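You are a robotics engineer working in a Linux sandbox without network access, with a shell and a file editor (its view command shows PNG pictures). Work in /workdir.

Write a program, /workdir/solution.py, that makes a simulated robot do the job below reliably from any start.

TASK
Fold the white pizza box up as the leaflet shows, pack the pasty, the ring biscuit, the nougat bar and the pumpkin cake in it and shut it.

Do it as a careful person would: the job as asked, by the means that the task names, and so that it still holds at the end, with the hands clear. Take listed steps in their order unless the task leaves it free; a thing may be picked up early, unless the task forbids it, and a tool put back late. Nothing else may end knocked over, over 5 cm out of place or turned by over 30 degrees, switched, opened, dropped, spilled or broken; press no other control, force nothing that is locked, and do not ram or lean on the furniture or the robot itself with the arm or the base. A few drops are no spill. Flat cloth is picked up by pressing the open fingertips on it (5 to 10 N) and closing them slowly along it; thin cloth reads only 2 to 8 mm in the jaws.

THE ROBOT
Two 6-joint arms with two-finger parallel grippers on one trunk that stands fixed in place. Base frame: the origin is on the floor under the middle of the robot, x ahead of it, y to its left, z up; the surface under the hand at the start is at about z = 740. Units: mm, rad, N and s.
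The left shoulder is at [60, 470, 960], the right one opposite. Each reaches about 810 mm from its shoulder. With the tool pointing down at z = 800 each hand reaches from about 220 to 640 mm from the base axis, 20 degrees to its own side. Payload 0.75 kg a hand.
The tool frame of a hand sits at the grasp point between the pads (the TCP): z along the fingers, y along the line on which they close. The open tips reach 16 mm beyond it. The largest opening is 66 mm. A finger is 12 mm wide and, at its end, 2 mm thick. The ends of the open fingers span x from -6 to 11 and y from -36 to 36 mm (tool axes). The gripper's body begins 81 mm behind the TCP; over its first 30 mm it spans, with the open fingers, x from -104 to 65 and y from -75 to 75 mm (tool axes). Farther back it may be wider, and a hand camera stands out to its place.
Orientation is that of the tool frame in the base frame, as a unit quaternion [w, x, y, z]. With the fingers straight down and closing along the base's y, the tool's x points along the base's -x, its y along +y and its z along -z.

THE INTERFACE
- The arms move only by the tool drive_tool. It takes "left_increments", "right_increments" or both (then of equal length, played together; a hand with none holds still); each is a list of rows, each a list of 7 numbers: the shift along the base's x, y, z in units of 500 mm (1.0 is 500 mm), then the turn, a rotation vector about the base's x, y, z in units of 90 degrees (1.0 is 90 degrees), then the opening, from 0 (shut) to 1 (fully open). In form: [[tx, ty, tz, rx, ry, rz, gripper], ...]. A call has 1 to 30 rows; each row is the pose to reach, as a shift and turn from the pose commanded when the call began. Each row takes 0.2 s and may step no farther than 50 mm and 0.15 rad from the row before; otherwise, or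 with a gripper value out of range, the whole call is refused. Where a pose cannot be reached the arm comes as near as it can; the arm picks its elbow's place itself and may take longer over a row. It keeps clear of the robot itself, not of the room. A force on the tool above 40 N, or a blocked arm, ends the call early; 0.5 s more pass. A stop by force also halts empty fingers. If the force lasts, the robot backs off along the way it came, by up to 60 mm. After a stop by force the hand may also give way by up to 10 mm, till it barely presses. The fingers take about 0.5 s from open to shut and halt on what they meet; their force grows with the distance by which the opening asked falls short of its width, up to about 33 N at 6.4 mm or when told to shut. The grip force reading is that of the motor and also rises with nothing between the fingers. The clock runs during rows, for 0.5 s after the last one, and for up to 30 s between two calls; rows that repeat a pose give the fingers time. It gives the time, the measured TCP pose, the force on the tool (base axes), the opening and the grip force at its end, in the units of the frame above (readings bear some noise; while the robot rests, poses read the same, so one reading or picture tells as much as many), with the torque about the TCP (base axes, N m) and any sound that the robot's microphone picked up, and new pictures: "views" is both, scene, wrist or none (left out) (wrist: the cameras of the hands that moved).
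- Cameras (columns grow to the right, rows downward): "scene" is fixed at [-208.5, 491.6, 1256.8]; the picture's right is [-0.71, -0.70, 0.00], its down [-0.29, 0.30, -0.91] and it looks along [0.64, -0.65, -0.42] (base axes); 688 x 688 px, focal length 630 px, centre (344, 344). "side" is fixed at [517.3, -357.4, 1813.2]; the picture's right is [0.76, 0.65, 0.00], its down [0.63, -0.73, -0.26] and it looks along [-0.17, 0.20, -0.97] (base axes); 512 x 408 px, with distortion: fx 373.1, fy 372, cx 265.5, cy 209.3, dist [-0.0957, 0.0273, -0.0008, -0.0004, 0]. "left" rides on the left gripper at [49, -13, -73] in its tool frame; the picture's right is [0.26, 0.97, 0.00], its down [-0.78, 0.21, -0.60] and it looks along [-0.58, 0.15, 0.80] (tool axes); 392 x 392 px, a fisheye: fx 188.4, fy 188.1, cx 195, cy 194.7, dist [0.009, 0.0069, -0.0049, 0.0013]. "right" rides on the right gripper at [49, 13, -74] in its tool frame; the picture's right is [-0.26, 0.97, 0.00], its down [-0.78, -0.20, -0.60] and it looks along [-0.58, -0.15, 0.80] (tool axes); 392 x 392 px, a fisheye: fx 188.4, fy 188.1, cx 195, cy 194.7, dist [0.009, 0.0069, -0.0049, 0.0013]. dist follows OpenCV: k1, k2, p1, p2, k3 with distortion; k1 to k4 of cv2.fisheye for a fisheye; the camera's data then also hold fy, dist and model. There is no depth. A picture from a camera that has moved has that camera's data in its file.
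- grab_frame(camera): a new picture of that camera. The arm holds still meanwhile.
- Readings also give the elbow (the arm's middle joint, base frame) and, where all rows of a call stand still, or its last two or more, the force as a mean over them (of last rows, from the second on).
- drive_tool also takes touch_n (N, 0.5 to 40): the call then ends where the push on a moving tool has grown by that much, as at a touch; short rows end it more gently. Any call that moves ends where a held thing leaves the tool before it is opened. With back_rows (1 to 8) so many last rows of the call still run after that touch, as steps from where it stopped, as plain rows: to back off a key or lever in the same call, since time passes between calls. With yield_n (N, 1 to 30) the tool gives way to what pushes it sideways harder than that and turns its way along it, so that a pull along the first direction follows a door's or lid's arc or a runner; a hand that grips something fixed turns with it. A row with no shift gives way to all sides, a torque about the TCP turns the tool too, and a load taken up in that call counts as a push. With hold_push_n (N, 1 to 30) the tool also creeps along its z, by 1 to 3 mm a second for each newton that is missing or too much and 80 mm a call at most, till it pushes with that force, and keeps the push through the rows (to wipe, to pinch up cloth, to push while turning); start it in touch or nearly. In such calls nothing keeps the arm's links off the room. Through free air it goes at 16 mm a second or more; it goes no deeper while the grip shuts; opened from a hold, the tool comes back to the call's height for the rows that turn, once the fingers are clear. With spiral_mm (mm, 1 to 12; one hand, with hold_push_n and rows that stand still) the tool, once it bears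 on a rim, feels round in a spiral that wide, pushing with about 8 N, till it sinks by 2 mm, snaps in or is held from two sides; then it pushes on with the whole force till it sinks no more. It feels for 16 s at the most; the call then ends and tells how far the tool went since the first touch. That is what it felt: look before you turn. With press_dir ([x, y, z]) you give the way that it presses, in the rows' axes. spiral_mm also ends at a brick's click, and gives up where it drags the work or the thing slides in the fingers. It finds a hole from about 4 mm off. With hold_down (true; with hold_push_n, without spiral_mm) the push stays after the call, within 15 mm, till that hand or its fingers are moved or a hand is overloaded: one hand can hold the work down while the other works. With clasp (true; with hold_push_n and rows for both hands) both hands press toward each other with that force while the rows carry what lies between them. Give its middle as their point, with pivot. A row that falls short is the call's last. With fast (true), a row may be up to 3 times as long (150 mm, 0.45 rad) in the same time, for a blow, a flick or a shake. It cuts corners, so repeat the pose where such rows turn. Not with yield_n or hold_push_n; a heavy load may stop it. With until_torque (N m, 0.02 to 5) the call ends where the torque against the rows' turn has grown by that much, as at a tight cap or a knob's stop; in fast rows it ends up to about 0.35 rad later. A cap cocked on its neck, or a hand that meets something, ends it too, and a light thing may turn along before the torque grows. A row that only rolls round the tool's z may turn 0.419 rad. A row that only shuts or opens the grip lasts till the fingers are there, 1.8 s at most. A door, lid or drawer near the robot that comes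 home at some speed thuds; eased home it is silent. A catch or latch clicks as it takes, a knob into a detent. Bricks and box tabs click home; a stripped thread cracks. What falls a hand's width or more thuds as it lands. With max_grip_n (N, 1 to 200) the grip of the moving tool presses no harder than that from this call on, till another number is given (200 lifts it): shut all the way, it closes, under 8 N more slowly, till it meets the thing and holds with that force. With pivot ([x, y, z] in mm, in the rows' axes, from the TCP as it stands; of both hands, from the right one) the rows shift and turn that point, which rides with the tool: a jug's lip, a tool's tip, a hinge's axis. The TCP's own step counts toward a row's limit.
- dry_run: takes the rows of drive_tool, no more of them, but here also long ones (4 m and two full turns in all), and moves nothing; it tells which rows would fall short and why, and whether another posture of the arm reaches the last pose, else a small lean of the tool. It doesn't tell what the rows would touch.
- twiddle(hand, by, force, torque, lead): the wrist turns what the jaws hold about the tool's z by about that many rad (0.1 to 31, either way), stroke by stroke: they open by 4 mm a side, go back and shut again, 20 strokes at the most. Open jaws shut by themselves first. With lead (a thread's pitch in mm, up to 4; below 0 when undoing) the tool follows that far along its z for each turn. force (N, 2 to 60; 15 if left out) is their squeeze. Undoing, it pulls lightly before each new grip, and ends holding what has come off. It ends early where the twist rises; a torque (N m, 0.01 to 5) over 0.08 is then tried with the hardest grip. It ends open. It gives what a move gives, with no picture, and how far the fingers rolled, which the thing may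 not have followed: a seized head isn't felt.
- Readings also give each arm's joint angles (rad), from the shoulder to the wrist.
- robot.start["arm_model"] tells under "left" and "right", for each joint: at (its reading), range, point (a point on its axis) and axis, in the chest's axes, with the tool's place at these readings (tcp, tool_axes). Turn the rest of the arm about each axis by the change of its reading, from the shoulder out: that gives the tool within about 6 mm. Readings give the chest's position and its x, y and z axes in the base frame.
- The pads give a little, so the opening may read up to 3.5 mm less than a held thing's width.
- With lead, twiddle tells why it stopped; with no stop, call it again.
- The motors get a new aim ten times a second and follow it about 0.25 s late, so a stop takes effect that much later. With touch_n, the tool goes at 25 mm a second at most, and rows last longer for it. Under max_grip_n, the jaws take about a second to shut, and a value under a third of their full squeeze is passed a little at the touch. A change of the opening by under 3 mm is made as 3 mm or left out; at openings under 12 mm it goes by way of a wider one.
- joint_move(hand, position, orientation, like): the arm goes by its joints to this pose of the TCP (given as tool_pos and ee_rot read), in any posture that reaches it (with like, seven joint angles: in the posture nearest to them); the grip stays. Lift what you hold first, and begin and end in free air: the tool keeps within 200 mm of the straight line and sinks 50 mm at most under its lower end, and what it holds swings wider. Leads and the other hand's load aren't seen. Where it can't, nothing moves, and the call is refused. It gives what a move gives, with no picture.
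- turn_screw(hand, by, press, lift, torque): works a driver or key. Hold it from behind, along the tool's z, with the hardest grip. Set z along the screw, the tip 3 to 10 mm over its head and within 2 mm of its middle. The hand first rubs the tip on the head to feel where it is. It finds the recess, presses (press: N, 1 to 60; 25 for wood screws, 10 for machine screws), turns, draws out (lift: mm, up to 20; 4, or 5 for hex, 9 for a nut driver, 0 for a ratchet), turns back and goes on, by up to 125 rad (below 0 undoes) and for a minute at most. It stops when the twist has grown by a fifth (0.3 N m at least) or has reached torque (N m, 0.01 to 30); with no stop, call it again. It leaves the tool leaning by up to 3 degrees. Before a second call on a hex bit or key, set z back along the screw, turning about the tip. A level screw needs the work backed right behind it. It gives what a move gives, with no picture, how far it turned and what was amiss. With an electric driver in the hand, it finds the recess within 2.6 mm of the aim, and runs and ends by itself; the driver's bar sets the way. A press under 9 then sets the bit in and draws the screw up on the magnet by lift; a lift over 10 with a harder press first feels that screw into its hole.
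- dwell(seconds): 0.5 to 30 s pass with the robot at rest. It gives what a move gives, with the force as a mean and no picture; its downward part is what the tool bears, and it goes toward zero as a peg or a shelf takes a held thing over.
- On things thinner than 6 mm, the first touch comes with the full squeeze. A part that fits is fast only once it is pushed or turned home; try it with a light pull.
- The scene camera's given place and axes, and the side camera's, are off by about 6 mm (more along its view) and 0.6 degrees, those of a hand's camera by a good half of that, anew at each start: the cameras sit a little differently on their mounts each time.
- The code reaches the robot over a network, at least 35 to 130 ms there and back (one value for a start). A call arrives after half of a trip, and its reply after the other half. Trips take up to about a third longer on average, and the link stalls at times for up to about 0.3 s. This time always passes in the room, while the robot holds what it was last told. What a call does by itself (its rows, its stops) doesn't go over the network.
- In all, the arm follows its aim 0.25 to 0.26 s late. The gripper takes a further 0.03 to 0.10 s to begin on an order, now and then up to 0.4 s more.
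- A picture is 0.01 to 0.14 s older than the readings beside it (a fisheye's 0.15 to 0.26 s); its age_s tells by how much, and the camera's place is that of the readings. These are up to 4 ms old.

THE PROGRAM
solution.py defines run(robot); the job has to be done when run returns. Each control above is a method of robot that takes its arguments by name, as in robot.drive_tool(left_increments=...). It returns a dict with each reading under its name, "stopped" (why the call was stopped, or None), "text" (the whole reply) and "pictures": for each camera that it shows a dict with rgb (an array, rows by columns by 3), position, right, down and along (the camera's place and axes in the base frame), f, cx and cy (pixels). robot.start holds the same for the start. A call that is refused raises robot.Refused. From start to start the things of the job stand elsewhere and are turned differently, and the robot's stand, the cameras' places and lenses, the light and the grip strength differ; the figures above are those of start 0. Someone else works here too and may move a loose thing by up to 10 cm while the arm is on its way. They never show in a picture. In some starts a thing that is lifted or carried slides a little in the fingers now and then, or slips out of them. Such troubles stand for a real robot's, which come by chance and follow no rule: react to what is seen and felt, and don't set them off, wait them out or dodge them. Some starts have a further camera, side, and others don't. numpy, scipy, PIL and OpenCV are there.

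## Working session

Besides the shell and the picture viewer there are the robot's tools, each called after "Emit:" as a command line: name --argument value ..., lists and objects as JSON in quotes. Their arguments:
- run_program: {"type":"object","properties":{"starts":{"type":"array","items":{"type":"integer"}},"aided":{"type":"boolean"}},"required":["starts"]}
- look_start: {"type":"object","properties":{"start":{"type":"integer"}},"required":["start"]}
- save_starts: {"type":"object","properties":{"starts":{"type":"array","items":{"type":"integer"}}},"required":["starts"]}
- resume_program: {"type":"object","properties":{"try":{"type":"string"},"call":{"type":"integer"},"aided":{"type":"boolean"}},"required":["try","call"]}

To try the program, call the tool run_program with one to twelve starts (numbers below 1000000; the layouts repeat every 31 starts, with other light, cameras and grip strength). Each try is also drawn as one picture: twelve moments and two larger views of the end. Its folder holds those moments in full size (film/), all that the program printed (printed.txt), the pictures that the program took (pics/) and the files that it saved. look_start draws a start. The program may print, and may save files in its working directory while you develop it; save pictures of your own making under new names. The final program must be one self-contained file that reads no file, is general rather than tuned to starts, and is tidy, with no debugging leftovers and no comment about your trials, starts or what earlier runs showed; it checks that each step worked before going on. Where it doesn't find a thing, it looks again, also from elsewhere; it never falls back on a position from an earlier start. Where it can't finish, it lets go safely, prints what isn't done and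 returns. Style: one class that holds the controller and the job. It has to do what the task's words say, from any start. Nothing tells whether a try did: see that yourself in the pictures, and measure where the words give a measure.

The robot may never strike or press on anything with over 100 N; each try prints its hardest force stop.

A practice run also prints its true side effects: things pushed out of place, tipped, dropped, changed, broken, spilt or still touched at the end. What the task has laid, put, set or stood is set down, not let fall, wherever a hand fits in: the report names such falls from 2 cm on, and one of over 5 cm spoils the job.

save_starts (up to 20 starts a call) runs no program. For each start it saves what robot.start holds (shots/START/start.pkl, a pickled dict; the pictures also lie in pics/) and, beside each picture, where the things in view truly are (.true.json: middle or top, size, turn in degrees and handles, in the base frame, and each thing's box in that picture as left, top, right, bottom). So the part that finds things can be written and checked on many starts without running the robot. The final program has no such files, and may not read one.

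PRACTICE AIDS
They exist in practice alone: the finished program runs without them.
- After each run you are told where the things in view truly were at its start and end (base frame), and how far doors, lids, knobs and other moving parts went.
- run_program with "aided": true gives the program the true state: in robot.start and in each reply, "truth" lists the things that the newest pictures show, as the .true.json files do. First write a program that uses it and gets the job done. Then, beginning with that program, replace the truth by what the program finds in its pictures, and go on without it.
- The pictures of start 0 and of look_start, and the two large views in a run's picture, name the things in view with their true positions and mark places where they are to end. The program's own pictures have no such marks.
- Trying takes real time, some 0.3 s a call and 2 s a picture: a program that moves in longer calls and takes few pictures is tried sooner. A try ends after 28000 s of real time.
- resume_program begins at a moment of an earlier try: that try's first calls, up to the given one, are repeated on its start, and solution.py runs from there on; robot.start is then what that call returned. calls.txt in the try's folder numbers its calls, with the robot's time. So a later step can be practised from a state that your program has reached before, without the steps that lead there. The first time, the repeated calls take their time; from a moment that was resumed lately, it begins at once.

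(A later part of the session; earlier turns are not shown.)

```bash
cd /workdir; mkdir -p dev; cat > dev/summ.py <<'E'
import json,pickle,glob,numpy as np
for s in range(40):
    T={}
    for f in glob.glob(f'shots/{s}/pics/*.true.json'):
        for t in json.load(open(f))['things']: T[t['name']]=t
    st=pickle.load(open(f'shots/{s}/start.pkl','rb'))
    box=[n for n in T if n.endswith('box')]
    b=T[box[0]]
    print(s,box,b['centre'],b['size'],b['yaw'],'cams',list(st['pictures']), 'scene',st['pictures']['scene']['position'], 'chest',st['chest position'])
    print('    ',[(n,T[n]['centre'],T[n]['yaw'],T[n]['size']) for n in T if not n.startswith(box[0])])
    print('    ',[n[len(box[0]):] for n in T if n.startswith(box[0])])
E
python3 dev/summ.py
```

```text
0 ['white pizza box'] [334.0, -266.0, 741.0] [182.0, 191.0, 2.0] 175.0 cams ['scene', 'right', 'left', 'side'] scene [-208.5  491.6 1256.8] chest [0.1, 0.0, 960.0]
     [('pasty', [455.0, 237.0, 754.0], -5.0, [76.0, 40.0, 20.0]), ('ring biscuit', [432.0, 163.0, 753.0], -9.0, [55.0, 55.0, 18.0]), ('nougat bar', [439.0, 93.0, 753.0], -12.0, [80.0, 30.0, 18.0]), ('pumpkin cake', [421.0, 37.0, 754.0], -7.0, [60.0, 34.0, 20.0]), ('box leaflet', [637.0, -279.0, 873.0], -80.0, [420.0, 193.0, 265.0])]
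     ['', ' inside', ' front wall', ' wall top', ' left front ear', ' inner wall', ' left side', ' right front ear', ' right side', ' back wall', ' left back ear']
1 ['white pizza box'] [369.0, -197.0, 741.0] [182.0, 191.0, 2.0] 172.0 cams ['scene', 'right', 'left', 'side'] scene [  39.  -937.7 1273.1] chest [0.1, -0.0, 960.1]
     [('pasty', [497.0, 80.0, 754.0], -160.0, [76.0, 40.0, 20.0]), ('ring biscuit', [487.0, 157.0, 753.0], -164.0, [55.0, 55.0, 18.0]), ('nougat bar', [452.0, 218.0, 753.0], -167.0, [80.0, 30.0, 18.0]), ('pumpkin cake', [446.0, 276.0, 754.0], -162.0, [60.0, 34.0, 20.0]), ('baking sheet', [470.0, 175.0, 744.0], -164.0, [170.0, 290.0, 8.0])]
     ['', ' inside', ' front wall', ' wall top', ' right front ear', ' inner wall', ' right side', ' left front ear', ' left side', ' back wall', ' right back ear']
2 ['white pizza box'] [311.0, -186.0, 741.0] [182.0, 191.0, 2.0] -176.0 cams ['scene', 'right', 'left', 'side'] scene [ 622.9 -983.9 1055.9] chest [0.1, 0.1, 960.1]
     [('pasty', [353.0, 110.0, 754.0], 172.0, [76.0, 40.0, 20.0]), ('ring biscuit', [381.0, 182.0, 753.0], 168.0, [55.0, 55.0, 18.0]), ('nougat bar', [377.0, 252.0, 753.0], 165.0, [80.0, 30.0, 18.0]), ('pumpkin cake', [399.0, 307.0, 754.0], 170.0, [60.0, 34.0, 20.0]), ('baking sheet', [373.0, 206.0, 744.0], 168.0, [170.0, 290.0, 8.0])]
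     ['', ' inside', ' front wall', ' wall top', ' left front ear', ' inner wall', ' left side', ' right front ear', ' right side', ' back wall', ' left back ear']
3 ['white pizza box'] [464.0, -303.0, 741.0] [182.0, 191.0, 2.0] -160.0 cams ['scene', 'right', 'left', 'side'] scene [ -227.  -1285.4  1282.3] chest [0.2, -0.1, 960.0]
     [('pasty', [627.0, 122.0, 754.0], -61.0, [76.0, 40.0, 20.0]), ('ring biscuit', [553.0, 101.0, 753.0], -65.0, [55.0, 55.0, 18.0]), ('nougat bar', [499.0, 56.0, 753.0], -68.0, [80.0, 30.0, 18.0]), ('pumpkin cake', [442.0, 40.0, 754.0], -63.0, [60.0, 34.0, 20.0])]
     ['', ' inside', ' right side', ' right front ear', ' front wall', ' wall top', ' right back ear', ' inner wall', ' back wall', ' left side', ' left front ear', ' left back ear']
4 ['white pizza box'] [424.0, -236.0, 741.0] [182.0, 191.0, 2.0] -174.0 cams ['scene', 'right', 'left', 'side'] scene [-337.2  670.7 1336.8] chest [0.1, -0.2, 959.8]
     [('pasty', [559.0, 68.0, 754.0], -92.0, [76.0, 40.0, 20.0]), ('ring biscuit', [484.0, 88.0, 753.0], -96.0, [55.0, 55.0, 18.0]), ('nougat bar', [414.0, 77.0, 753.0], -99.0, [80.0, 30.0, 18.0]), ('pumpkin cake', [358.0, 94.0, 754.0], -94.0, [60.0, 34.0, 20.0])]
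     ['', ' inside', ' back wall', ' right side', ' left side', ' front wall', ' right back ear', ' left back ear', ' wall top', ' right front ear', ' left front ear', ' inner wall']
5 ['white pizza box'] [442.0, -278.0, 741.0] [182.0, 191.0, 2.0] 165.0 cams ['scene', 'right', 'left', 'side'] scene [  192.6 -1056.7  1237.1] chest [-0.1, -0.0, 960.0]
     [('pasty', [562.0, 67.0, 754.0], -94.0, [76.0, 40.0, 20.0]), ('ring biscuit', [488.0, 89.0, 753.0], -98.0, [55.0, 55.0, 18.0]), ('nougat bar', [418.0, 81.0, 753.0], -101.0, [80.0, 30.0, 18.0]), ('pumpkin cake', [362.0, 98.0, 754.0], -96.0, [60.0, 34.0, 20.0]), ('baking sheet', [464.0, 80.0, 744.0], -98.0, [170.0, 290.0, 8.0])]
     ['', ' inside', ' right side', ' right front ear', ' front wall', ' wall top', ' right back ear', ' inner wall', ' back wall', ' left side', ' left front ear']
6 ['white pizza box'] [375.0, -160.0, 741.0] [182.0, 191.0, 2.0] -173.0 cams ['scene', 'right', 'left', 'side'] scene [  135.3 -1352.5  1140.8] chest [0.0, -0.1, 960.0]
     [('pasty', [304.0, 338.0, 754.0], 9.0, [76.0, 40.0, 20.0]), ('ring biscuit', [299.0, 261.0, 753.0], 5.0, [55.0, 55.0, 18.0]), ('nougat bar', [323.0, 195.0, 753.0], 2.0, [80.0, 30.0, 18.0]), ('pumpkin cake', [319.0, 136.0, 754.0], 7.0, [60.0, 34.0, 20.0]), ('baking sheet', [313.0, 240.0, 744.0], 5.0, [170.0, 290.0, 8.0])]
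     ['', ' inside', ' right front ear', ' wall top', ' front wall', ' inner wall', ' right side', ' left front ear', ' left side', ' right back ear', ' back wall']
7 ['white pizza box'] [332.0, -183.0, 741.0] [182.0, 191.0, 2.0] 167.0 cams ['scene', 'right', 'left', 'side'] scene [  214.1 -1012.3  1070.3] chest [0.0, -0.0, 960.1]
     [('pasty', [558.0, 190.0, 754.0], 9.0, [76.0, 40.0, 20.0]), ('ring biscuit', [552.0, 112.0, 753.0], 5.0, [55.0, 55.0, 18.0]), ('nougat bar', [576.0, 46.0, 753.0], 2.0, [80.0, 30.0, 18.0]), ('pumpkin cake', [571.0, -12.0, 754.0], 7.0, [60.0, 34.0, 20.0])]
     ['', ' inside', ' right side', ' front wall', ' wall top', ' right front ear', ' back wall', ' left side', ' inner wall', ' right back ear', ' left front ear', ' left back ear']
8 ['white pizza box'] [334.0, -201.0, 741.0] [182.0, 191.0, 2.0] 165.0 cams ['scene', 'right', 'left', 'side'] scene [ 681.9 -990.7 1079.5] chest [-0.2, 0.2, 960.2]
     [('pasty', [378.0, 140.0, 754.0], -159.0, [76.0, 40.0, 20.0]), ('ring biscuit', [368.0, 217.0, 753.0], -163.0, [55.0, 55.0, 18.0]), ('nougat bar', [331.0, 277.0, 753.0], -166.0, [80.0, 30.0, 18.0]), ('pumpkin cake', [324.0, 336.0, 754.0], -161.0, [60.0, 34.0, 20.0]), ('baking sheet', [350.0, 235.0, 744.0], -163.0, [170.0, 290.0, 8.0])]
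     ['', ' inside', ' front wall', ' wall top', ' inner wall', ' right front ear', ' left front ear', ' right side', ' left side', ' back wall', ' right back ear']
9 ['white pizza box'] [426.0, -159.0, 741.0] [182.0, 191.0, 2.0] 161.0 cams ['scene', 'right', 'left', 'side'] scene [  63.9 -894.4 1232.7] chest [-0.2, -0.0, 960.1]
     [('pasty', [343.0, 133.0, 754.0], 109.0, [76.0, 40.0, 20.0]), ('ring biscuit', [420.0, 141.0, 753.0], 105.0, [55.0, 55.0, 18.0]), ('nougat bar', [481.0, 175.0, 753.0], 102.0, [80.0, 30.0, 18.0]), ('pumpkin cake', [540.0, 181.0, 754.0], 107.0, [60.0, 34.0, 20.0])]
     ['', ' inside', ' right side', ' right front ear', ' front wall', ' right back ear', ' wall top', ' inner wall', ' back wall', ' left side', ' left front ear', ' left back ear']
10 ['white pizza box'] [394.0, -94.0, 741.0] [182.0, 191.0, 2.0] -175.0 cams ['scene', 'right', 'left', 'side'] scene [ 221.3 -926.6 1182. ] chest [0.1, 0.1, 960.0]
     [('pasty', [403.0, 208.0, 754.0], 116.0, [76.0, 40.0, 20.0]), ('ring biscuit', [479.0, 225.0, 753.0], 112.0, [55.0, 55.0, 18.0]), ('nougat bar', [536.0, 267.0, 753.0], 109.0, [80.0, 30.0, 18.0]), ('pumpkin cake', [593.0, 279.0, 754.0], 114.0, [60.0, 34.0, 20.0]), ('baking sheet', [495.0, 244.0, 744.0], 112.0, [170.0, 290.0, 8.0])]
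     ['', ' inside', ' right side', ' front wall', ' right front ear', ' back wall', ' right back ear', ' wall top', ' left side', ' inner wall', ' left front ear']
11 ['white pizza box'] [346.0, -313.0, 741.0] [182.0, 191.0, 2.0] -161.0 cams ['scene', 'right', 'left', 'side'] scene [  103.9 -1452.5  1386.5] chest [0.2, -0.1, 960.0]
     [('pasty', [348.0, 168.0, 754.0], 47.0, [76.0, 40.0, 20.0]), ('ring biscuit', [392.0, 104.0, 753.0], 43.0, [55.0, 55.0, 18.0]), ('nougat bar', [451.0, 67.0, 753.0], 40.0, [80.0, 30.0, 18.0]), ('pumpkin cake', [484.0, 17.0, 754.0], 45.0, [60.0, 34.0, 20.0]), ('baking sheet', [416.0, 96.0, 744.0], 43.0, [170.0, 290.0, 8.0])]
     ['', ' inside', ' left front ear', ' front wall', ' wall top', ' inner wall', ' left side', ' right front ear', ' right side', ' left back ear', ' back wall']
12 ['white pizza box'] [408.0, -245.0, 741.0] [182.0, 191.0, 2.0] 163.0 cams ['scene', 'right', 'left', 'side'] scene [ -77.2  492.  1148.8] chest [-0.1, 0.1, 960.0]
     [('pasty', [383.0, 122.0, 754.0], 79.0, [76.0, 40.0, 20.0]), ('ring biscuit', [454.0, 90.0, 753.0], 75.0, [55.0, 55.0, 18.0]), ('nougat bar', [524.0, 89.0, 753.0], 72.0, [80.0, 30.0, 18.0]), ('pumpkin cake', [577.0, 64.0, 754.0], 77.0, [60.0, 34.0, 20.0]), ('baking sheet', [478.0, 96.0, 744.0], 75.0, [170.0, 290.0, 8.0])]
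     ['', ' inside', ' right side', ' front wall', ' right front ear', ' wall top', ' back wall', ' right back ear', ' inner wall', ' left side', ' left front ear']
13 ['white pizza box'] [500.0, -231.0, 741.0] [182.0, 191.0, 2.0] -163.0 cams ['scene', 'right', 'left', 'side'] scene [  368.6 -1022.2  1330.5] chest [0.0, 0.1, 960.0]
     [('pasty', [502.0, 205.0, 754.0], 94.0, [76.0, 40.0, 20.0]), ('ring biscuit', [578.0, 193.0, 753.0], 90.0, [55.0, 55.0, 18.0]), ('nougat bar', [646.0, 211.0, 753.0], 87.0, [80.0, 30.0, 18.0]), ('pumpkin cake', [704.0, 201.0, 754.0], 92.0, [60.0, 34.0, 20.0])]
     ['', ' inside', ' right front ear', ' inner wall', ' wall top', ' front wall', ' right side', ' left front ear', ' left side', ' right back ear', ' back wall']
14 ['white pizza box'] [368.0, -240.0, 741.0] [182.0, 191.0, 2.0] 178.0 cams ['scene', 'right', 'left', 'side'] scene [ 236.2  666.5 1049.6] chest [-0.0, 0.1, 960.0]
     [('pasty', [555.0, 115.0, 754.0], -79.0, [76.0, 40.0, 20.0]), ('ring biscuit', [477.0, 117.0, 753.0], -83.0, [55.0, 55.0, 18.0]), ('nougat bar', [412.0, 91.0, 753.0], -86.0, [80.0, 30.0, 18.0]), ('pumpkin cake', [353.0, 94.0, 754.0], -81.0, [60.0, 34.0, 20.0]), ('baking sheet', [457.0, 103.0, 744.0], -83.0, [170.0, 290.0, 8.0])]
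     ['', ' inside', ' front wall', ' wall top', ' left side', ' right side', ' inner wall', ' left front ear', ' right front ear', ' back wall', ' left back ear']
15 ['white pizza box'] [384.0, -156.0, 741.0] [182.0, 191.0, 2.0] -170.0 cams ['scene', 'right', 'left', 'side'] scene [ 115.7 1021.1 1235.1] chest [0.1, -0.1, 960.1]
     [('pasty', [612.0, 101.0, 754.0], -114.0, [76.0, 40.0, 20.0]), ('ring biscuit', [550.0, 147.0, 753.0], -118.0, [55.0, 55.0, 18.0]), ('nougat bar', [482.0, 164.0, 753.0], -121.0, [80.0, 30.0, 18.0]), ('pumpkin cake', [435.0, 200.0, 754.0], -116.0, [60.0, 34.0, 20.0])]
     ['', ' inside', ' back wall', ' left side', ' right side', ' front wall', ' wall top', ' left back ear', ' right back ear', ' left front ear', ' right front ear', ' inner wall']
16 ['white pizza box'] [389.0, -174.0, 741.0] [182.0, 191.0, 2.0] 174.0 cams ['scene', 'right', 'left', 'side'] scene [ 149.  -986.6 1084.4] chest [0.2, -0.0, 960.0]
     [('pasty', [442.0, 247.0, 754.0], 84.0, [76.0, 40.0, 20.0]), ('ring biscuit', [516.0, 222.0, 753.0], 80.0, [55.0, 55.0, 18.0]), ('nougat bar', [586.0, 228.0, 753.0], 77.0, [80.0, 30.0, 18.0]), ('pumpkin cake', [641.0, 209.0, 754.0], 82.0, [60.0, 34.0, 20.0]), ('baking sheet', [539.0, 230.0, 744.0], 80.0, [170.0, 290.0, 8.0])]
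     ['', ' inside', ' front wall', ' wall top', ' right front ear', ' inner wall', ' right side', ' left front ear', ' left side', ' back wall', ' right back ear']
17 ['white pizza box'] [353.0, -249.0, 741.0] [182.0, 191.0, 2.0] 173.0 cams ['scene', 'right', 'left', 'side'] scene [ 144.4  716.8 1190. ] chest [-0.1, -0.0, 960.1]
     [('pasty', [558.0, 237.0, 754.0], -66.0, [76.0, 40.0, 20.0]), ('ring biscuit', [482.0, 222.0, 753.0], -70.0, [55.0, 55.0, 18.0]), ('nougat bar', [424.0, 182.0, 753.0], -73.0, [80.0, 30.0, 18.0]), ('pumpkin cake', [366.0, 172.0, 754.0], -68.0, [60.0, 34.0, 20.0]), ('baking sheet', [465.0, 203.0, 744.0], -70.0, [170.0, 290.0, 8.0]), ('box leaflet', [616.0, -167.0, 873.0], -99.0, [420.0, 193.0, 265.0])]
     ['', ' inside', ' right front ear', ' wall top', ' front wall', ' inner wall', ' right side', ' left front ear', ' left side', ' right back ear']
18 ['white pizza box'] [378.0, -218.0, 741.0] [182.0, 191.0, 2.0] 161.0 cams ['scene', 'right', 'left', 'side'] scene [ 255.2 1050.6 1224.3] chest [-0.1, -0.0, 960.0]
     [('pasty', [593.0, 121.0, 754.0], -98.0, [76.0, 40.0, 20.0]), ('ring biscuit', [521.0, 150.0, 753.0], -102.0, [55.0, 55.0, 18.0]), ('nougat bar', [451.0, 147.0, 753.0], -105.0, [80.0, 30.0, 18.0]), ('pumpkin cake', [396.0, 169.0, 754.0], -100.0, [60.0, 34.0, 20.0]), ('baking sheet', [497.0, 143.0, 744.0], -102.0, [170.0, 290.0, 8.0])]
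     ['', ' inside', ' front wall', ' wall top', ' right side', ' right front ear', ' inner wall', ' left side', ' left front ear', ' back wall', ' right back ear']
19 ['white pizza box'] [435.0, -269.0, 741.0] [182.0, 191.0, 2.0] 170.0 cams ['scene', 'right', 'left', 'side'] scene [ -361.  -1143.7  1424.9] chest [0.0, -0.1, 960.0]
     [('pasty', [617.0, 112.0, 754.0], -71.0, [76.0, 40.0, 20.0]), ('ring biscuit', [539.0, 103.0, 753.0], -75.0, [55.0, 55.0, 18.0]), ('nougat bar', [479.0, 68.0, 753.0], -78.0, [80.0, 30.0, 18.0]), ('pumpkin cake', [420.0, 63.0, 754.0], -73.0, [60.0, 34.0, 20.0])]
     ['', ' inside', ' right front ear', ' right side', ' front wall', ' wall top', ' inner wall', ' right back ear', ' back wall', ' left front ear', ' left side', ' right lid wing']
20 ['white pizza box'] [373.0, -194.0, 741.0] [182.0, 191.0, 2.0] 164.0 cams ['scene', 'right', 'left', 'side'] scene [ 133.  1085.7 1120.2] chest [0.0, -0.1, 960.0]
     [('pasty', [360.0, 224.0, 754.0], 101.0, [76.0, 40.0, 20.0]), ('ring biscuit', [438.0, 222.0, 753.0], 97.0, [55.0, 55.0, 18.0]), ('nougat bar', [503.0, 249.0, 753.0], 94.0, [80.0, 30.0, 18.0]), ('pumpkin cake', [562.0, 246.0, 754.0], 99.0, [60.0, 34.0, 20.0]), ('baking sheet', [458.0, 237.0, 744.0], 97.0, [170.0, 290.0, 8.0])]
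     ['', ' inside', ' right front ear', ' right side', ' front wall', ' wall top', ' inner wall', ' right back ear', ' left front ear', ' back wall', ' left side']
21 ['white pizza box'] [499.0, -265.0, 741.0] [182.0, 191.0, 2.0] 170.0 cams ['scene', 'right', 'left', 'side'] scene [ -582.6 -1349.5  1583.1] chest [-0.2, -0.2, 960.1]
     [('pasty', [396.0, 66.0, 754.0], 147.0, [76.0, 40.0, 20.0]), ('ring biscuit', [452.0, 120.0, 753.0], 143.0, [55.0, 55.0, 18.0]), ('nougat bar', [478.0, 186.0, 753.0], 140.0, [80.0, 30.0, 18.0]), ('pumpkin cake', [520.0, 226.0, 754.0], 145.0, [60.0, 34.0, 20.0]), ('baking sheet', [455.0, 145.0, 744.0], 143.0, [170.0, 290.0, 8.0])]
     ['', ' inside', ' right side', ' right front ear', ' right back ear', ' front wall', ' wall top', ' back wall', ' inner wall', ' left side', ' right lid wing']
22 ['white pizza box'] [320.0, -169.0, 741.0] [182.0, 191.0, 2.0] 173.0 cams ['scene', 'right', 'left', 'side'] scene [-311.9  439.1 1185.2] chest [-0.0, 0.0, 960.0]
     [('pasty', [456.0, 209.0, 754.0], -68.0, [76.0, 40.0, 20.0]), ('ring biscuit', [379.0, 197.0, 753.0], -72.0, [55.0, 55.0, 18.0]), ('nougat bar', [321.0, 158.0, 753.0], -75.0, [80.0, 30.0, 18.0]), ('pumpkin cake', [262.0, 150.0, 754.0], -70.0, [60.0, 34.0, 20.0]), ('baking sheet', [362.0, 178.0, 744.0], -72.0, [170.0, 290.0, 8.0])]
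     ['', ' inside', ' front wall', ' wall top', ' inner wall', ' left front ear', ' left side', ' right front ear', ' right side', ' back wall', ' left back ear']
23 ['white pizza box'] [460.0, -211.0, 741.0] [182.0, 191.0, 2.0] 176.0 cams ['scene', 'right', 'left', 'side'] scene [  172.3 -1023.8  1207.2] chest [-0.1, 0.0, 959.8]
     [('pasty', [418.0, 89.0, 754.0], -174.0, [76.0, 40.0, 20.0]), ('ring biscuit', [427.0, 167.0, 753.0], -178.0, [55.0, 55.0, 18.0]), ('nougat bar', [406.0, 234.0, 753.0], 179.0, [80.0, 30.0, 18.0]), ('pumpkin cake', [414.0, 292.0, 754.0], -176.0, [60.0, 34.0, 20.0]), ('baking sheet', [414.0, 188.0, 744.0], -178.0, [170.0, 290.0, 8.0])]
     ['', ' inside', ' right front ear', ' right side', ' front wall', ' wall top', ' inner wall', ' right back ear', ' left front ear']
24 ['white pizza box'] [376.0, -110.0, 741.0] [182.0, 191.0, 2.0] 145.0 cams ['scene', 'right', 'left', 'side'] scene [  83.6  725.5 1142.5] chest [0.0, 0.0, 960.0]
     [('pasty', [524.0, 226.0, 754.0], -74.0, [76.0, 40.0, 20.0]), ('ring biscuit', [447.0, 221.0, 753.0], -78.0, [55.0, 55.0, 18.0]), ('nougat bar', [384.0, 189.0, 753.0], -81.0, [80.0, 30.0, 18.0]), ('pumpkin cake', [325.0, 186.0, 754.0], -76.0, [60.0, 34.0, 20.0]), ('baking sheet', [428.0, 204.0, 744.0], -78.0, [170.0, 290.0, 8.0])]
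     ['', ' inside', ' right side', ' back wall', ' right back ear', ' front wall', ' left side', ' right front ear', ' wall top', ' left back ear', ' inner wall']
25 ['white pizza box'] [412.0, -108.0, 741.0] [182.0, 191.0, 2.0] 173.0 cams ['scene', 'right', 'left', 'side'] scene [  78.3 -917.7 1095.5] chest [0.2, -0.1, 959.9]
     [('pasty', [617.0, 255.0, 754.0], -84.0, [76.0, 40.0, 20.0]), ('ring biscuit', [539.0, 264.0, 753.0], -88.0, [55.0, 55.0, 18.0]), ('nougat bar', [472.0, 243.0, 753.0], -91.0, [80.0, 30.0, 18.0]), ('pumpkin cake', [414.0, 251.0, 754.0], -86.0, [60.0, 34.0, 20.0]), ('baking sheet', [518.0, 251.0, 744.0], -88.0, [170.0, 290.0, 8.0])]
     ['', ' inside', ' right side', ' right front ear', ' front wall', ' right back ear', ' back wall', ' wall top', ' inner wall', ' left side', ' left front ear']
26 ['white pizza box'] [461.0, -244.0, 741.0] [182.0, 191.0, 2.0] -173.0 cams ['scene', 'right', 'left', 'side'] scene [  240.4 -1084.3  1195.3] chest [0.0, 0.1, 960.0]
     [('pasty', [353.0, 146.0, 754.0], 87.0, [76.0, 40.0, 20.0]), ('ring biscuit', [428.0, 125.0, 753.0], 83.0, [55.0, 55.0, 18.0]), ('nougat bar', [497.0, 134.0, 753.0], 80.0, [80.0, 30.0, 18.0]), ('pumpkin cake', [554.0, 116.0, 754.0], 85.0, [60.0, 34.0, 20.0]), ('baking sheet', [451.0, 134.0, 744.0], 83.0, [170.0, 290.0, 8.0])]
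     ['', ' inside', ' right front ear', ' right side', ' front wall', ' wall top', ' inner wall', ' right back ear', ' left front ear', ' back wall', ' left side']
27 ['white pizza box'] [398.0, -210.0, 741.0] [182.0, 191.0, 2.0] 165.0 cams ['scene', 'right', 'left', 'side'] scene [ 309.3  710.3 1064.8] chest [0.0, -0.1, 960.2]
     [('pasty', [694.0, 153.0, 754.0], -101.0, [76.0, 40.0, 20.0]), ('ring biscuit', [623.0, 184.0, 753.0], -105.0, [55.0, 55.0, 18.0]), ('nougat bar', [553.0, 184.0, 753.0], -108.0, [80.0, 30.0, 18.0]), ('pumpkin cake', [499.0, 208.0, 754.0], -103.0, [60.0, 34.0, 20.0]), ('baking sheet', [599.0, 178.0, 744.0], -105.0, [170.0, 290.0, 8.0])]
     ['', ' inside', ' right side', ' right front ear', ' front wall', ' wall top', ' right back ear', ' inner wall', ' back wall', ' left side', ' left front ear']
28 ['white pizza box'] [397.0, -227.0, 741.0] [182.0, 191.0, 2.0] -155.0 cams ['scene', 'right', 'left', 'side'] scene [    2.  -1016.6  1066.3] chest [0.0, 0.0, 960.0]
     [('pasty', [579.0, 139.0, 754.0], -117.0, [76.0, 40.0, 20.0]), ('ring biscuit', [520.0, 189.0, 753.0], -121.0, [55.0, 55.0, 18.0]), ('nougat bar', [452.0, 208.0, 753.0], -124.0, [80.0, 30.0, 18.0]), ('pumpkin cake', [407.0, 247.0, 754.0], -119.0, [60.0, 34.0, 20.0]), ('baking sheet', [494.0, 190.0, 744.0], -121.0, [170.0, 290.0, 8.0])]
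     ['', ' inside', ' wall top', ' front wall', ' inner wall', ' left front ear', ' right front ear', ' left side', ' right side', ' back wall', ' left back ear']
29 ['white pizza box'] [461.0, -162.0, 741.0] [182.0, 191.0, 2.0] -160.0 cams ['scene', 'right', 'left', 'side'] scene [  -9.2 -862.7 1219.4] chest [-0.0, 0.0, 960.0]
     [('pasty', [575.0, 190.0, 754.0], 125.0, [76.0, 40.0, 20.0]), ('ring biscuit', [647.0, 220.0, 753.0], 121.0, [55.0, 55.0, 18.0]), ('nougat bar', [696.0, 270.0, 753.0], 118.0, [80.0, 30.0, 18.0]), ('pumpkin cake', [751.0, 292.0, 754.0], 123.0, [60.0, 34.0, 20.0])]
     ['', ' inside', ' right side', ' front wall', ' right front ear', ' wall top', ' inner wall', ' left side', ' back wall', ' left front ear', ' right back ear', ' left back ear']
30 ['white pizza box'] [329.0, -325.0, 741.0] [182.0, 191.0, 2.0] 156.0 cams ['scene', 'right', 'left', 'side'] scene [ 293.6  581.  1167.6] chest [-0.0, -0.1, 959.9]
     [('pasty', [337.0, 61.0, 754.0], 99.0, [76.0, 40.0, 20.0]), ('ring biscuit', [415.0, 55.0, 753.0], 95.0, [55.0, 55.0, 18.0]), ('nougat bar', [481.0, 79.0, 753.0], 92.0, [80.0, 30.0, 18.0]), ('pumpkin cake', [540.0, 74.0, 754.0], 97.0, [60.0, 34.0, 20.0]), ('box leaflet', [654.0, -363.0, 873.0], -102.0, [420.0, 193.0, 265.0]), ('baking sheet', [436.0, 69.0, 744.0], 95.0, [170.0, 290.0, 8.0])]
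     ['', ' inside', ' left side', ' left front ear', ' left back ear', ' front wall', ' back wall', ' inner wall', ' wall top', ' right front ear']
31 ['white pizza box'] [334.0, -266.0, 741.0] [182.0, 191.0, 2.0] 175.0 cams ['scene', 'right', 'left', 'side'] scene [  110.3 -1402.8  1275.6] chest [0.1, 0.1, 959.9]
     [('pasty', [455.0, 237.0, 754.0], -5.0, [76.0, 40.0, 20.0]), ('ring biscuit', [432.0, 163.0, 753.0], -9.0, [55.0, 55.0, 18.0]), ('nougat bar', [439.0, 93.0, 753.0], -12.0, [80.0, 30.0, 18.0]), ('pumpkin cake', [421.0, 37.0, 754.0], -7.0, [60.0, 34.0, 20.0]), ('box leaflet', [637.0, -279.0, 873.0], -80.0, [420.0, 193.0, 265.0])]
     ['', ' inside', ' wall top', ' front wall', ' inner wall', ' left front ear', ' left side', ' right front ear', ' right side', ' back wall', ' left back ear']
32 ['white pizza box'] [369.0, -197.0, 741.0] [182.0, 191.0, 2.0] 172.0 cams ['scene', 'right', 'left', 'side'] scene [ 107.6  748.4 1049.3] chest [0.1, -0.2, 960.0]
     [('pasty', [497.0, 80.0, 754.0], -160.0, [76.0, 40.0, 20.0]), ('ring biscuit', [487.0, 157.0, 753.0], -164.0, [55.0, 55.0, 18.0]), ('nougat bar', [452.0, 218.0, 753.0], -167.0, [80.0, 30.0, 18.0]), ('pumpkin cake', [446.0, 276.0, 754.0], -162.0, [60.0, 34.0, 20.0]), ('box leaflet', [626.0, -268.0, 873.0], -93.0, [420.0, 193.0, 265.0])]
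     ['', ' inside', ' front wall', ' wall top', ' left side', ' left front ear', ' inner wall', ' right side', ' right front ear', ' back wall', ' left back ear']
33 ['white pizza box'] [311.0, -186.0, 741.0] [182.0, 191.0, 2.0] -176.0 cams ['scene', 'right', 'left', 'side'] scene [ 129.8 -988.4 1238.2] chest [-0.1, 0.1, 959.9]
     [('pasty', [353.0, 110.0, 754.0], 172.0, [76.0, 40.0, 20.0]), ('ring biscuit', [380.0, 182.0, 753.0], 168.0, [55.0, 55.0, 18.0]), ('nougat bar', [377.0, 253.0, 753.0], 165.0, [80.0, 30.0, 18.0]), ('pumpkin cake', [399.0, 307.0, 754.0], 170.0, [60.0, 34.0, 20.0]), ('baking sheet', [373.0, 206.0, 744.0], 168.0, [170.0, 290.0, 8.0])]
     ['', ' inside', ' front wall', ' wall top', ' left side', ' left front ear', ' inner wall', ' right side', ' right front ear', ' back wall', ' left back ear']
34 ['white pizza box'] [464.0, -303.0, 741.0] [182.0, 191.0, 2.0] -160.0 cams ['scene', 'right', 'left', 'side'] scene [-184.3  391.7 1127.4] chest [-0.1, 0.1, 959.9]
     [('pasty', [627.0, 122.0, 754.0], -61.0, [76.0, 40.0, 20.0]), ('ring biscuit', [553.0, 101.0, 753.0], -65.0, [55.0, 55.0, 18.0]), ('nougat bar', [499.0, 56.0, 753.0], -68.0, [80.0, 30.0, 18.0]), ('pumpkin cake', [442.0, 40.0, 754.0], -63.0, [60.0, 34.0, 20.0]), ('baking sheet', [538.0, 81.0, 744.0], -65.0, [170.0, 290.0, 8.0])]
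     ['', ' inside', ' right front ear', ' front wall', ' wall top', ' inner wall', ' right side', ' left front ear', ' left side', ' right back ear', ' back wall']
35 ['white pizza box'] [424.0, -236.0, 741.0] [182.0, 191.0, 2.0] -174.0 cams ['scene', 'right', 'left', 'side'] scene [   75.  -1072.4  1045.5] chest [0.1, 0.1, 960.1]
     [('pasty', [559.0, 68.0, 754.0], -92.0, [76.0, 40.0, 20.0]), ('ring biscuit', [484.0, 88.0, 753.0], -96.0, [55.0, 55.0, 18.0]), ('nougat bar', [414.0, 77.0, 753.0], -99.0, [80.0, 30.0, 18.0]), ('pumpkin cake', [358.0, 94.0, 754.0], -94.0, [60.0, 34.0, 20.0])]
     ['', ' inside', ' front wall', ' wall top', ' right front ear', ' right side', ' inner wall', ' left front ear', ' left side', ' back wall', ' right back ear', ' left back ear']
36 ['white pizza box'] [442.0, -278.0, 741.0] [182.0, 191.0, 2.0] 165.0 cams ['scene', 'right', 'left', 'side'] scene [  359.9 -1108.5  1153.5] chest [0.1, 0.0, 960.1]
     [('pasty', [562.0, 67.0, 754.0], -94.0, [76.0, 40.0, 20.0]), ('ring biscuit', [488.0, 89.0, 753.0], -98.0, [55.0, 55.0, 18.0]), ('nougat bar', [418.0, 81.0, 753.0], -101.0, [80.0, 30.0, 18.0]), ('pumpkin cake', [362.0, 98.0, 754.0], -96.0, [60.0, 34.0, 20.0]), ('baking sheet', [464.0, 80.0, 744.0], -98.0, [170.0, 290.0, 8.0])]
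     ['', ' inside', ' right side', ' right front ear', ' front wall', ' right back ear', ' wall top', ' inner wall', ' back wall', ' left side', ' left front ear']
37 ['white pizza box'] [375.0, -160.0, 741.0] [182.0, 191.0, 2.0] -173.0 cams ['scene', 'right', 'left', 'side'] scene [ 136.8 -952.7 1253.7] chest [0.2, -0.0, 959.9]
     [('pasty', [304.0, 338.0, 754.0], 9.0, [76.0, 40.0, 20.0]), ('ring biscuit', [299.0, 261.0, 753.0], 5.0, [55.0, 55.0, 18.0]), ('nougat bar', [323.0, 195.0, 753.0], 2.0, [80.0, 30.0, 18.0]), ('pumpkin cake', [319.0, 136.0, 754.0], 7.0, [60.0, 34.0, 20.0]), ('baking sheet', [313.0, 240.0, 744.0], 5.0, [170.0, 290.0, 8.0])]
     ['', ' inside', ' front wall', ' wall top', ' inner wall', ' right front ear', ' left front ear', ' right side', ' left side', ' back wall', ' right back ear']
38 ['white pizza box'] [332.0, -183.0, 741.0] [182.0, 191.0, 2.0] 167.0 cams ['scene', 'right', 'left', 'side'] scene [  19.5 -926.6 1271.2] chest [0.0, 0.2, 960.0]
     [('pasty', [558.0, 190.0, 754.0], 9.0, [76.0, 40.0, 20.0]), ('ring biscuit', [552.0, 112.0, 753.0], 5.0, [55.0, 55.0, 18.0]), ('nougat bar', [576.0, 46.0, 753.0], 2.0, [80.0, 30.0, 18.0]), ('pumpkin cake', [571.0, -12.0, 754.0], 7.0, [60.0, 34.0, 20.0])]
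     ['', ' inside', ' front wall', ' inner wall', ' wall top', ' right side', ' right front ear', ' left side', ' left front ear', ' back wall', ' right back ear', ' left back ear']
39 ['white pizza box'] [334.0, -201.0, 741.0] [182.0, 191.0, 2.0] 165.0 cams ['scene', 'right', 'left', 'side'] scene [ -92.4 1083.9 1263.2] chest [0.1, -0.1, 960.1]
     [('pasty', [378.0, 140.0, 754.0], -159.0, [76.0, 40.0, 20.0]), ('ring biscuit', [368.0, 217.0, 753.0], -163.0, [55.0, 55.0, 18.0]), ('nougat bar', [331.0, 277.0, 753.0], -166.0, [80.0, 30.0, 18.0]), ('pumpkin cake', [324.0, 336.0, 754.0], -161.0, [60.0, 34.0, 20.0]), ('baking sheet', [350.0, 235.0, 744.0], -163.0, [170.0, 290.0, 8.0])]
     ['', ' inside', ' right front ear', ' front wall', ' wall top', ' right side', ' inner wall', ' left front ear', ' right back ear', ' left side', ' back wall']
```

```bash
cd /workdir; cat > dev/mont.py <<'E'
import sys,cv2,numpy as np
def mont(files,out,cols,size=None,labels=None):
    ims=[]
    for i,f in enumerate(files):
        im=cv2.imread(f) if isinstance(f,str) else f.copy()
        if size: im=cv2.resize(im,size,interpolation=cv2.INTER_AREA if im.shape[1]>size[0] else cv2.INTER_CUBIC)
        lab=labels[i] if labels else (f[-30:] if isinstance(f,str) else str(i))
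        cv2.putText(im,lab,(3,12),0,0.4,(0,0,0),3);cv2.putText(im,lab,(3,12),0,0.4,(0,255,255),1)
        ims.append(im)
    h=max(i.shape[0] for i in ims);w=max(i.shape[1] for i in ims)
    rows=(len(ims)+cols-1)//cols
    M=np.zeros((rows*h,cols*w,3),np.uint8)
    for k,im in enumerate(ims): M[k//cols*h:k//cols*h+im.shape[0],k%cols*w:k%cols*w+im.shape[1]]=im
    cv2.imwrite(out,M)
if __name__=='__main__':
    out=sys.argv[1];cols=int(sys.argv[2]);sz=sys.argv[3]
    size=None if sz=='0' else tuple(map(int,sz.split('x')))
    mont(sys.argv[4:],out,cols,size)
E
python3 dev/mont.py dev/m1.png 3 0 shots/{1,2,3,4,5,6,7,8,9}/pics/000_side.png
python3 dev/mont.py dev/m2.png 3 560x560 shots/{1,2,3,4,5,6}/pics/000_scene.png
python3 dev/mont.py dev/m3.png 4 0 shots/{0,1,2,3,4,5,6,7,8,9,10,11}/pics/000_right.png
```

```text
(no output)
```

View /workdir/dev/m1.png

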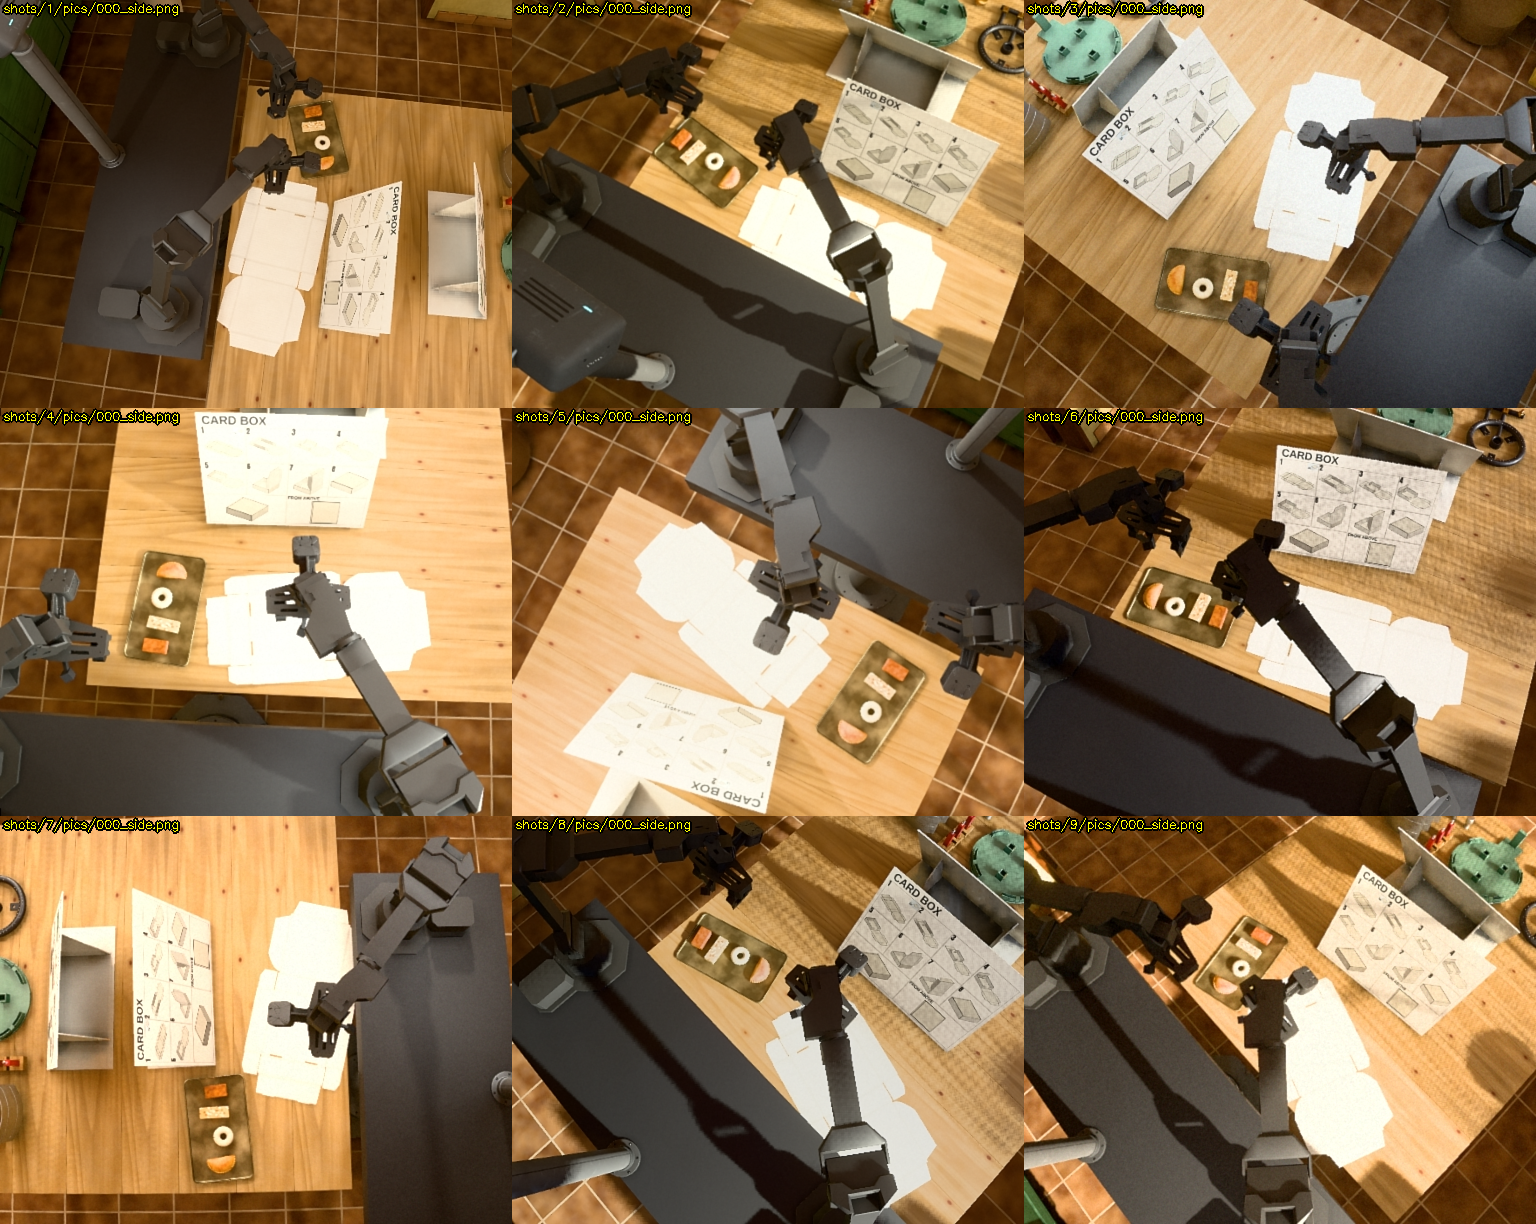

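View /workdir/dev/m2.png

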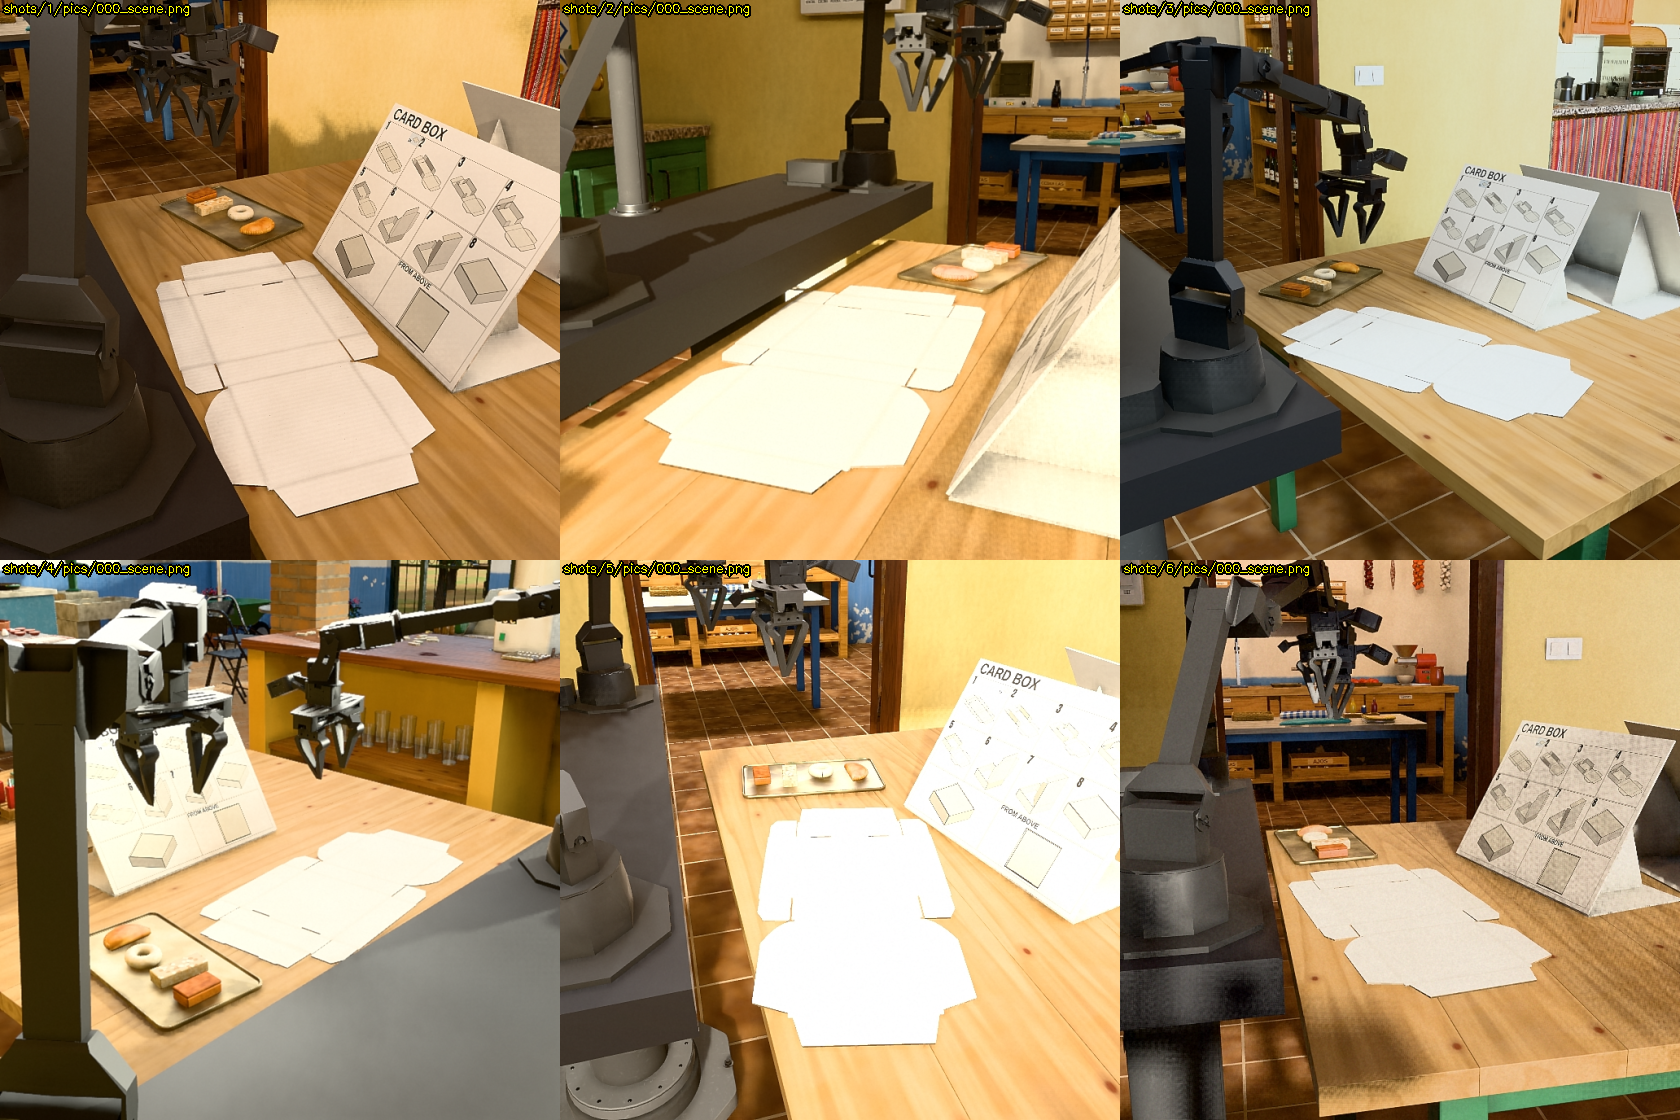

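View /workdir/dev/m3.png

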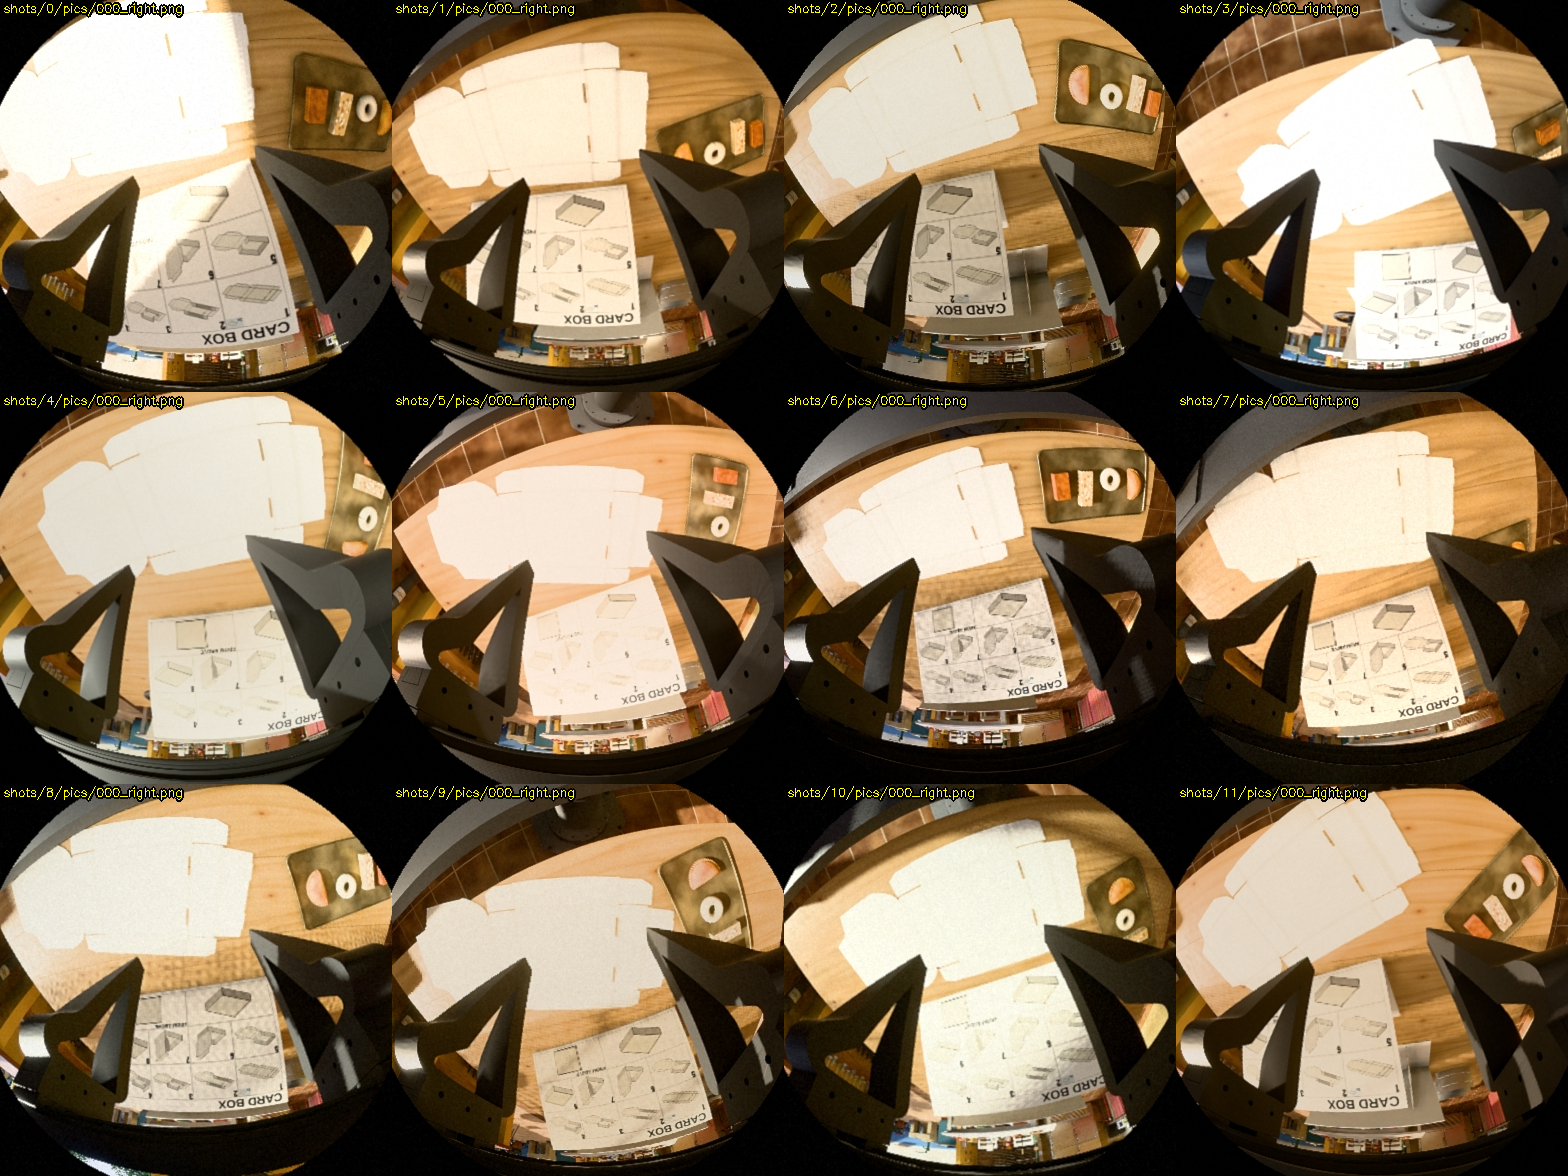

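```bash
cd /workdir; python3 - <<'E'
import cv2,pickle,numpy as np
im=cv2.imread('shots/1/pics/000_scene.png')
c=im[110:490,370:688]
cv2.imwrite('dev/l1.png',cv2.resize(c,None,fx=4,fy=4,interpolation=cv2.INTER_CUBIC))
import sys; sys.path.insert(0,'dev')
from mont import mont
mont([f'shots/{s}/pics/000_scene.png' for s in range(7,31)],'dev/m2.png',6,(330,330))
E
```

```text
(no output)
```

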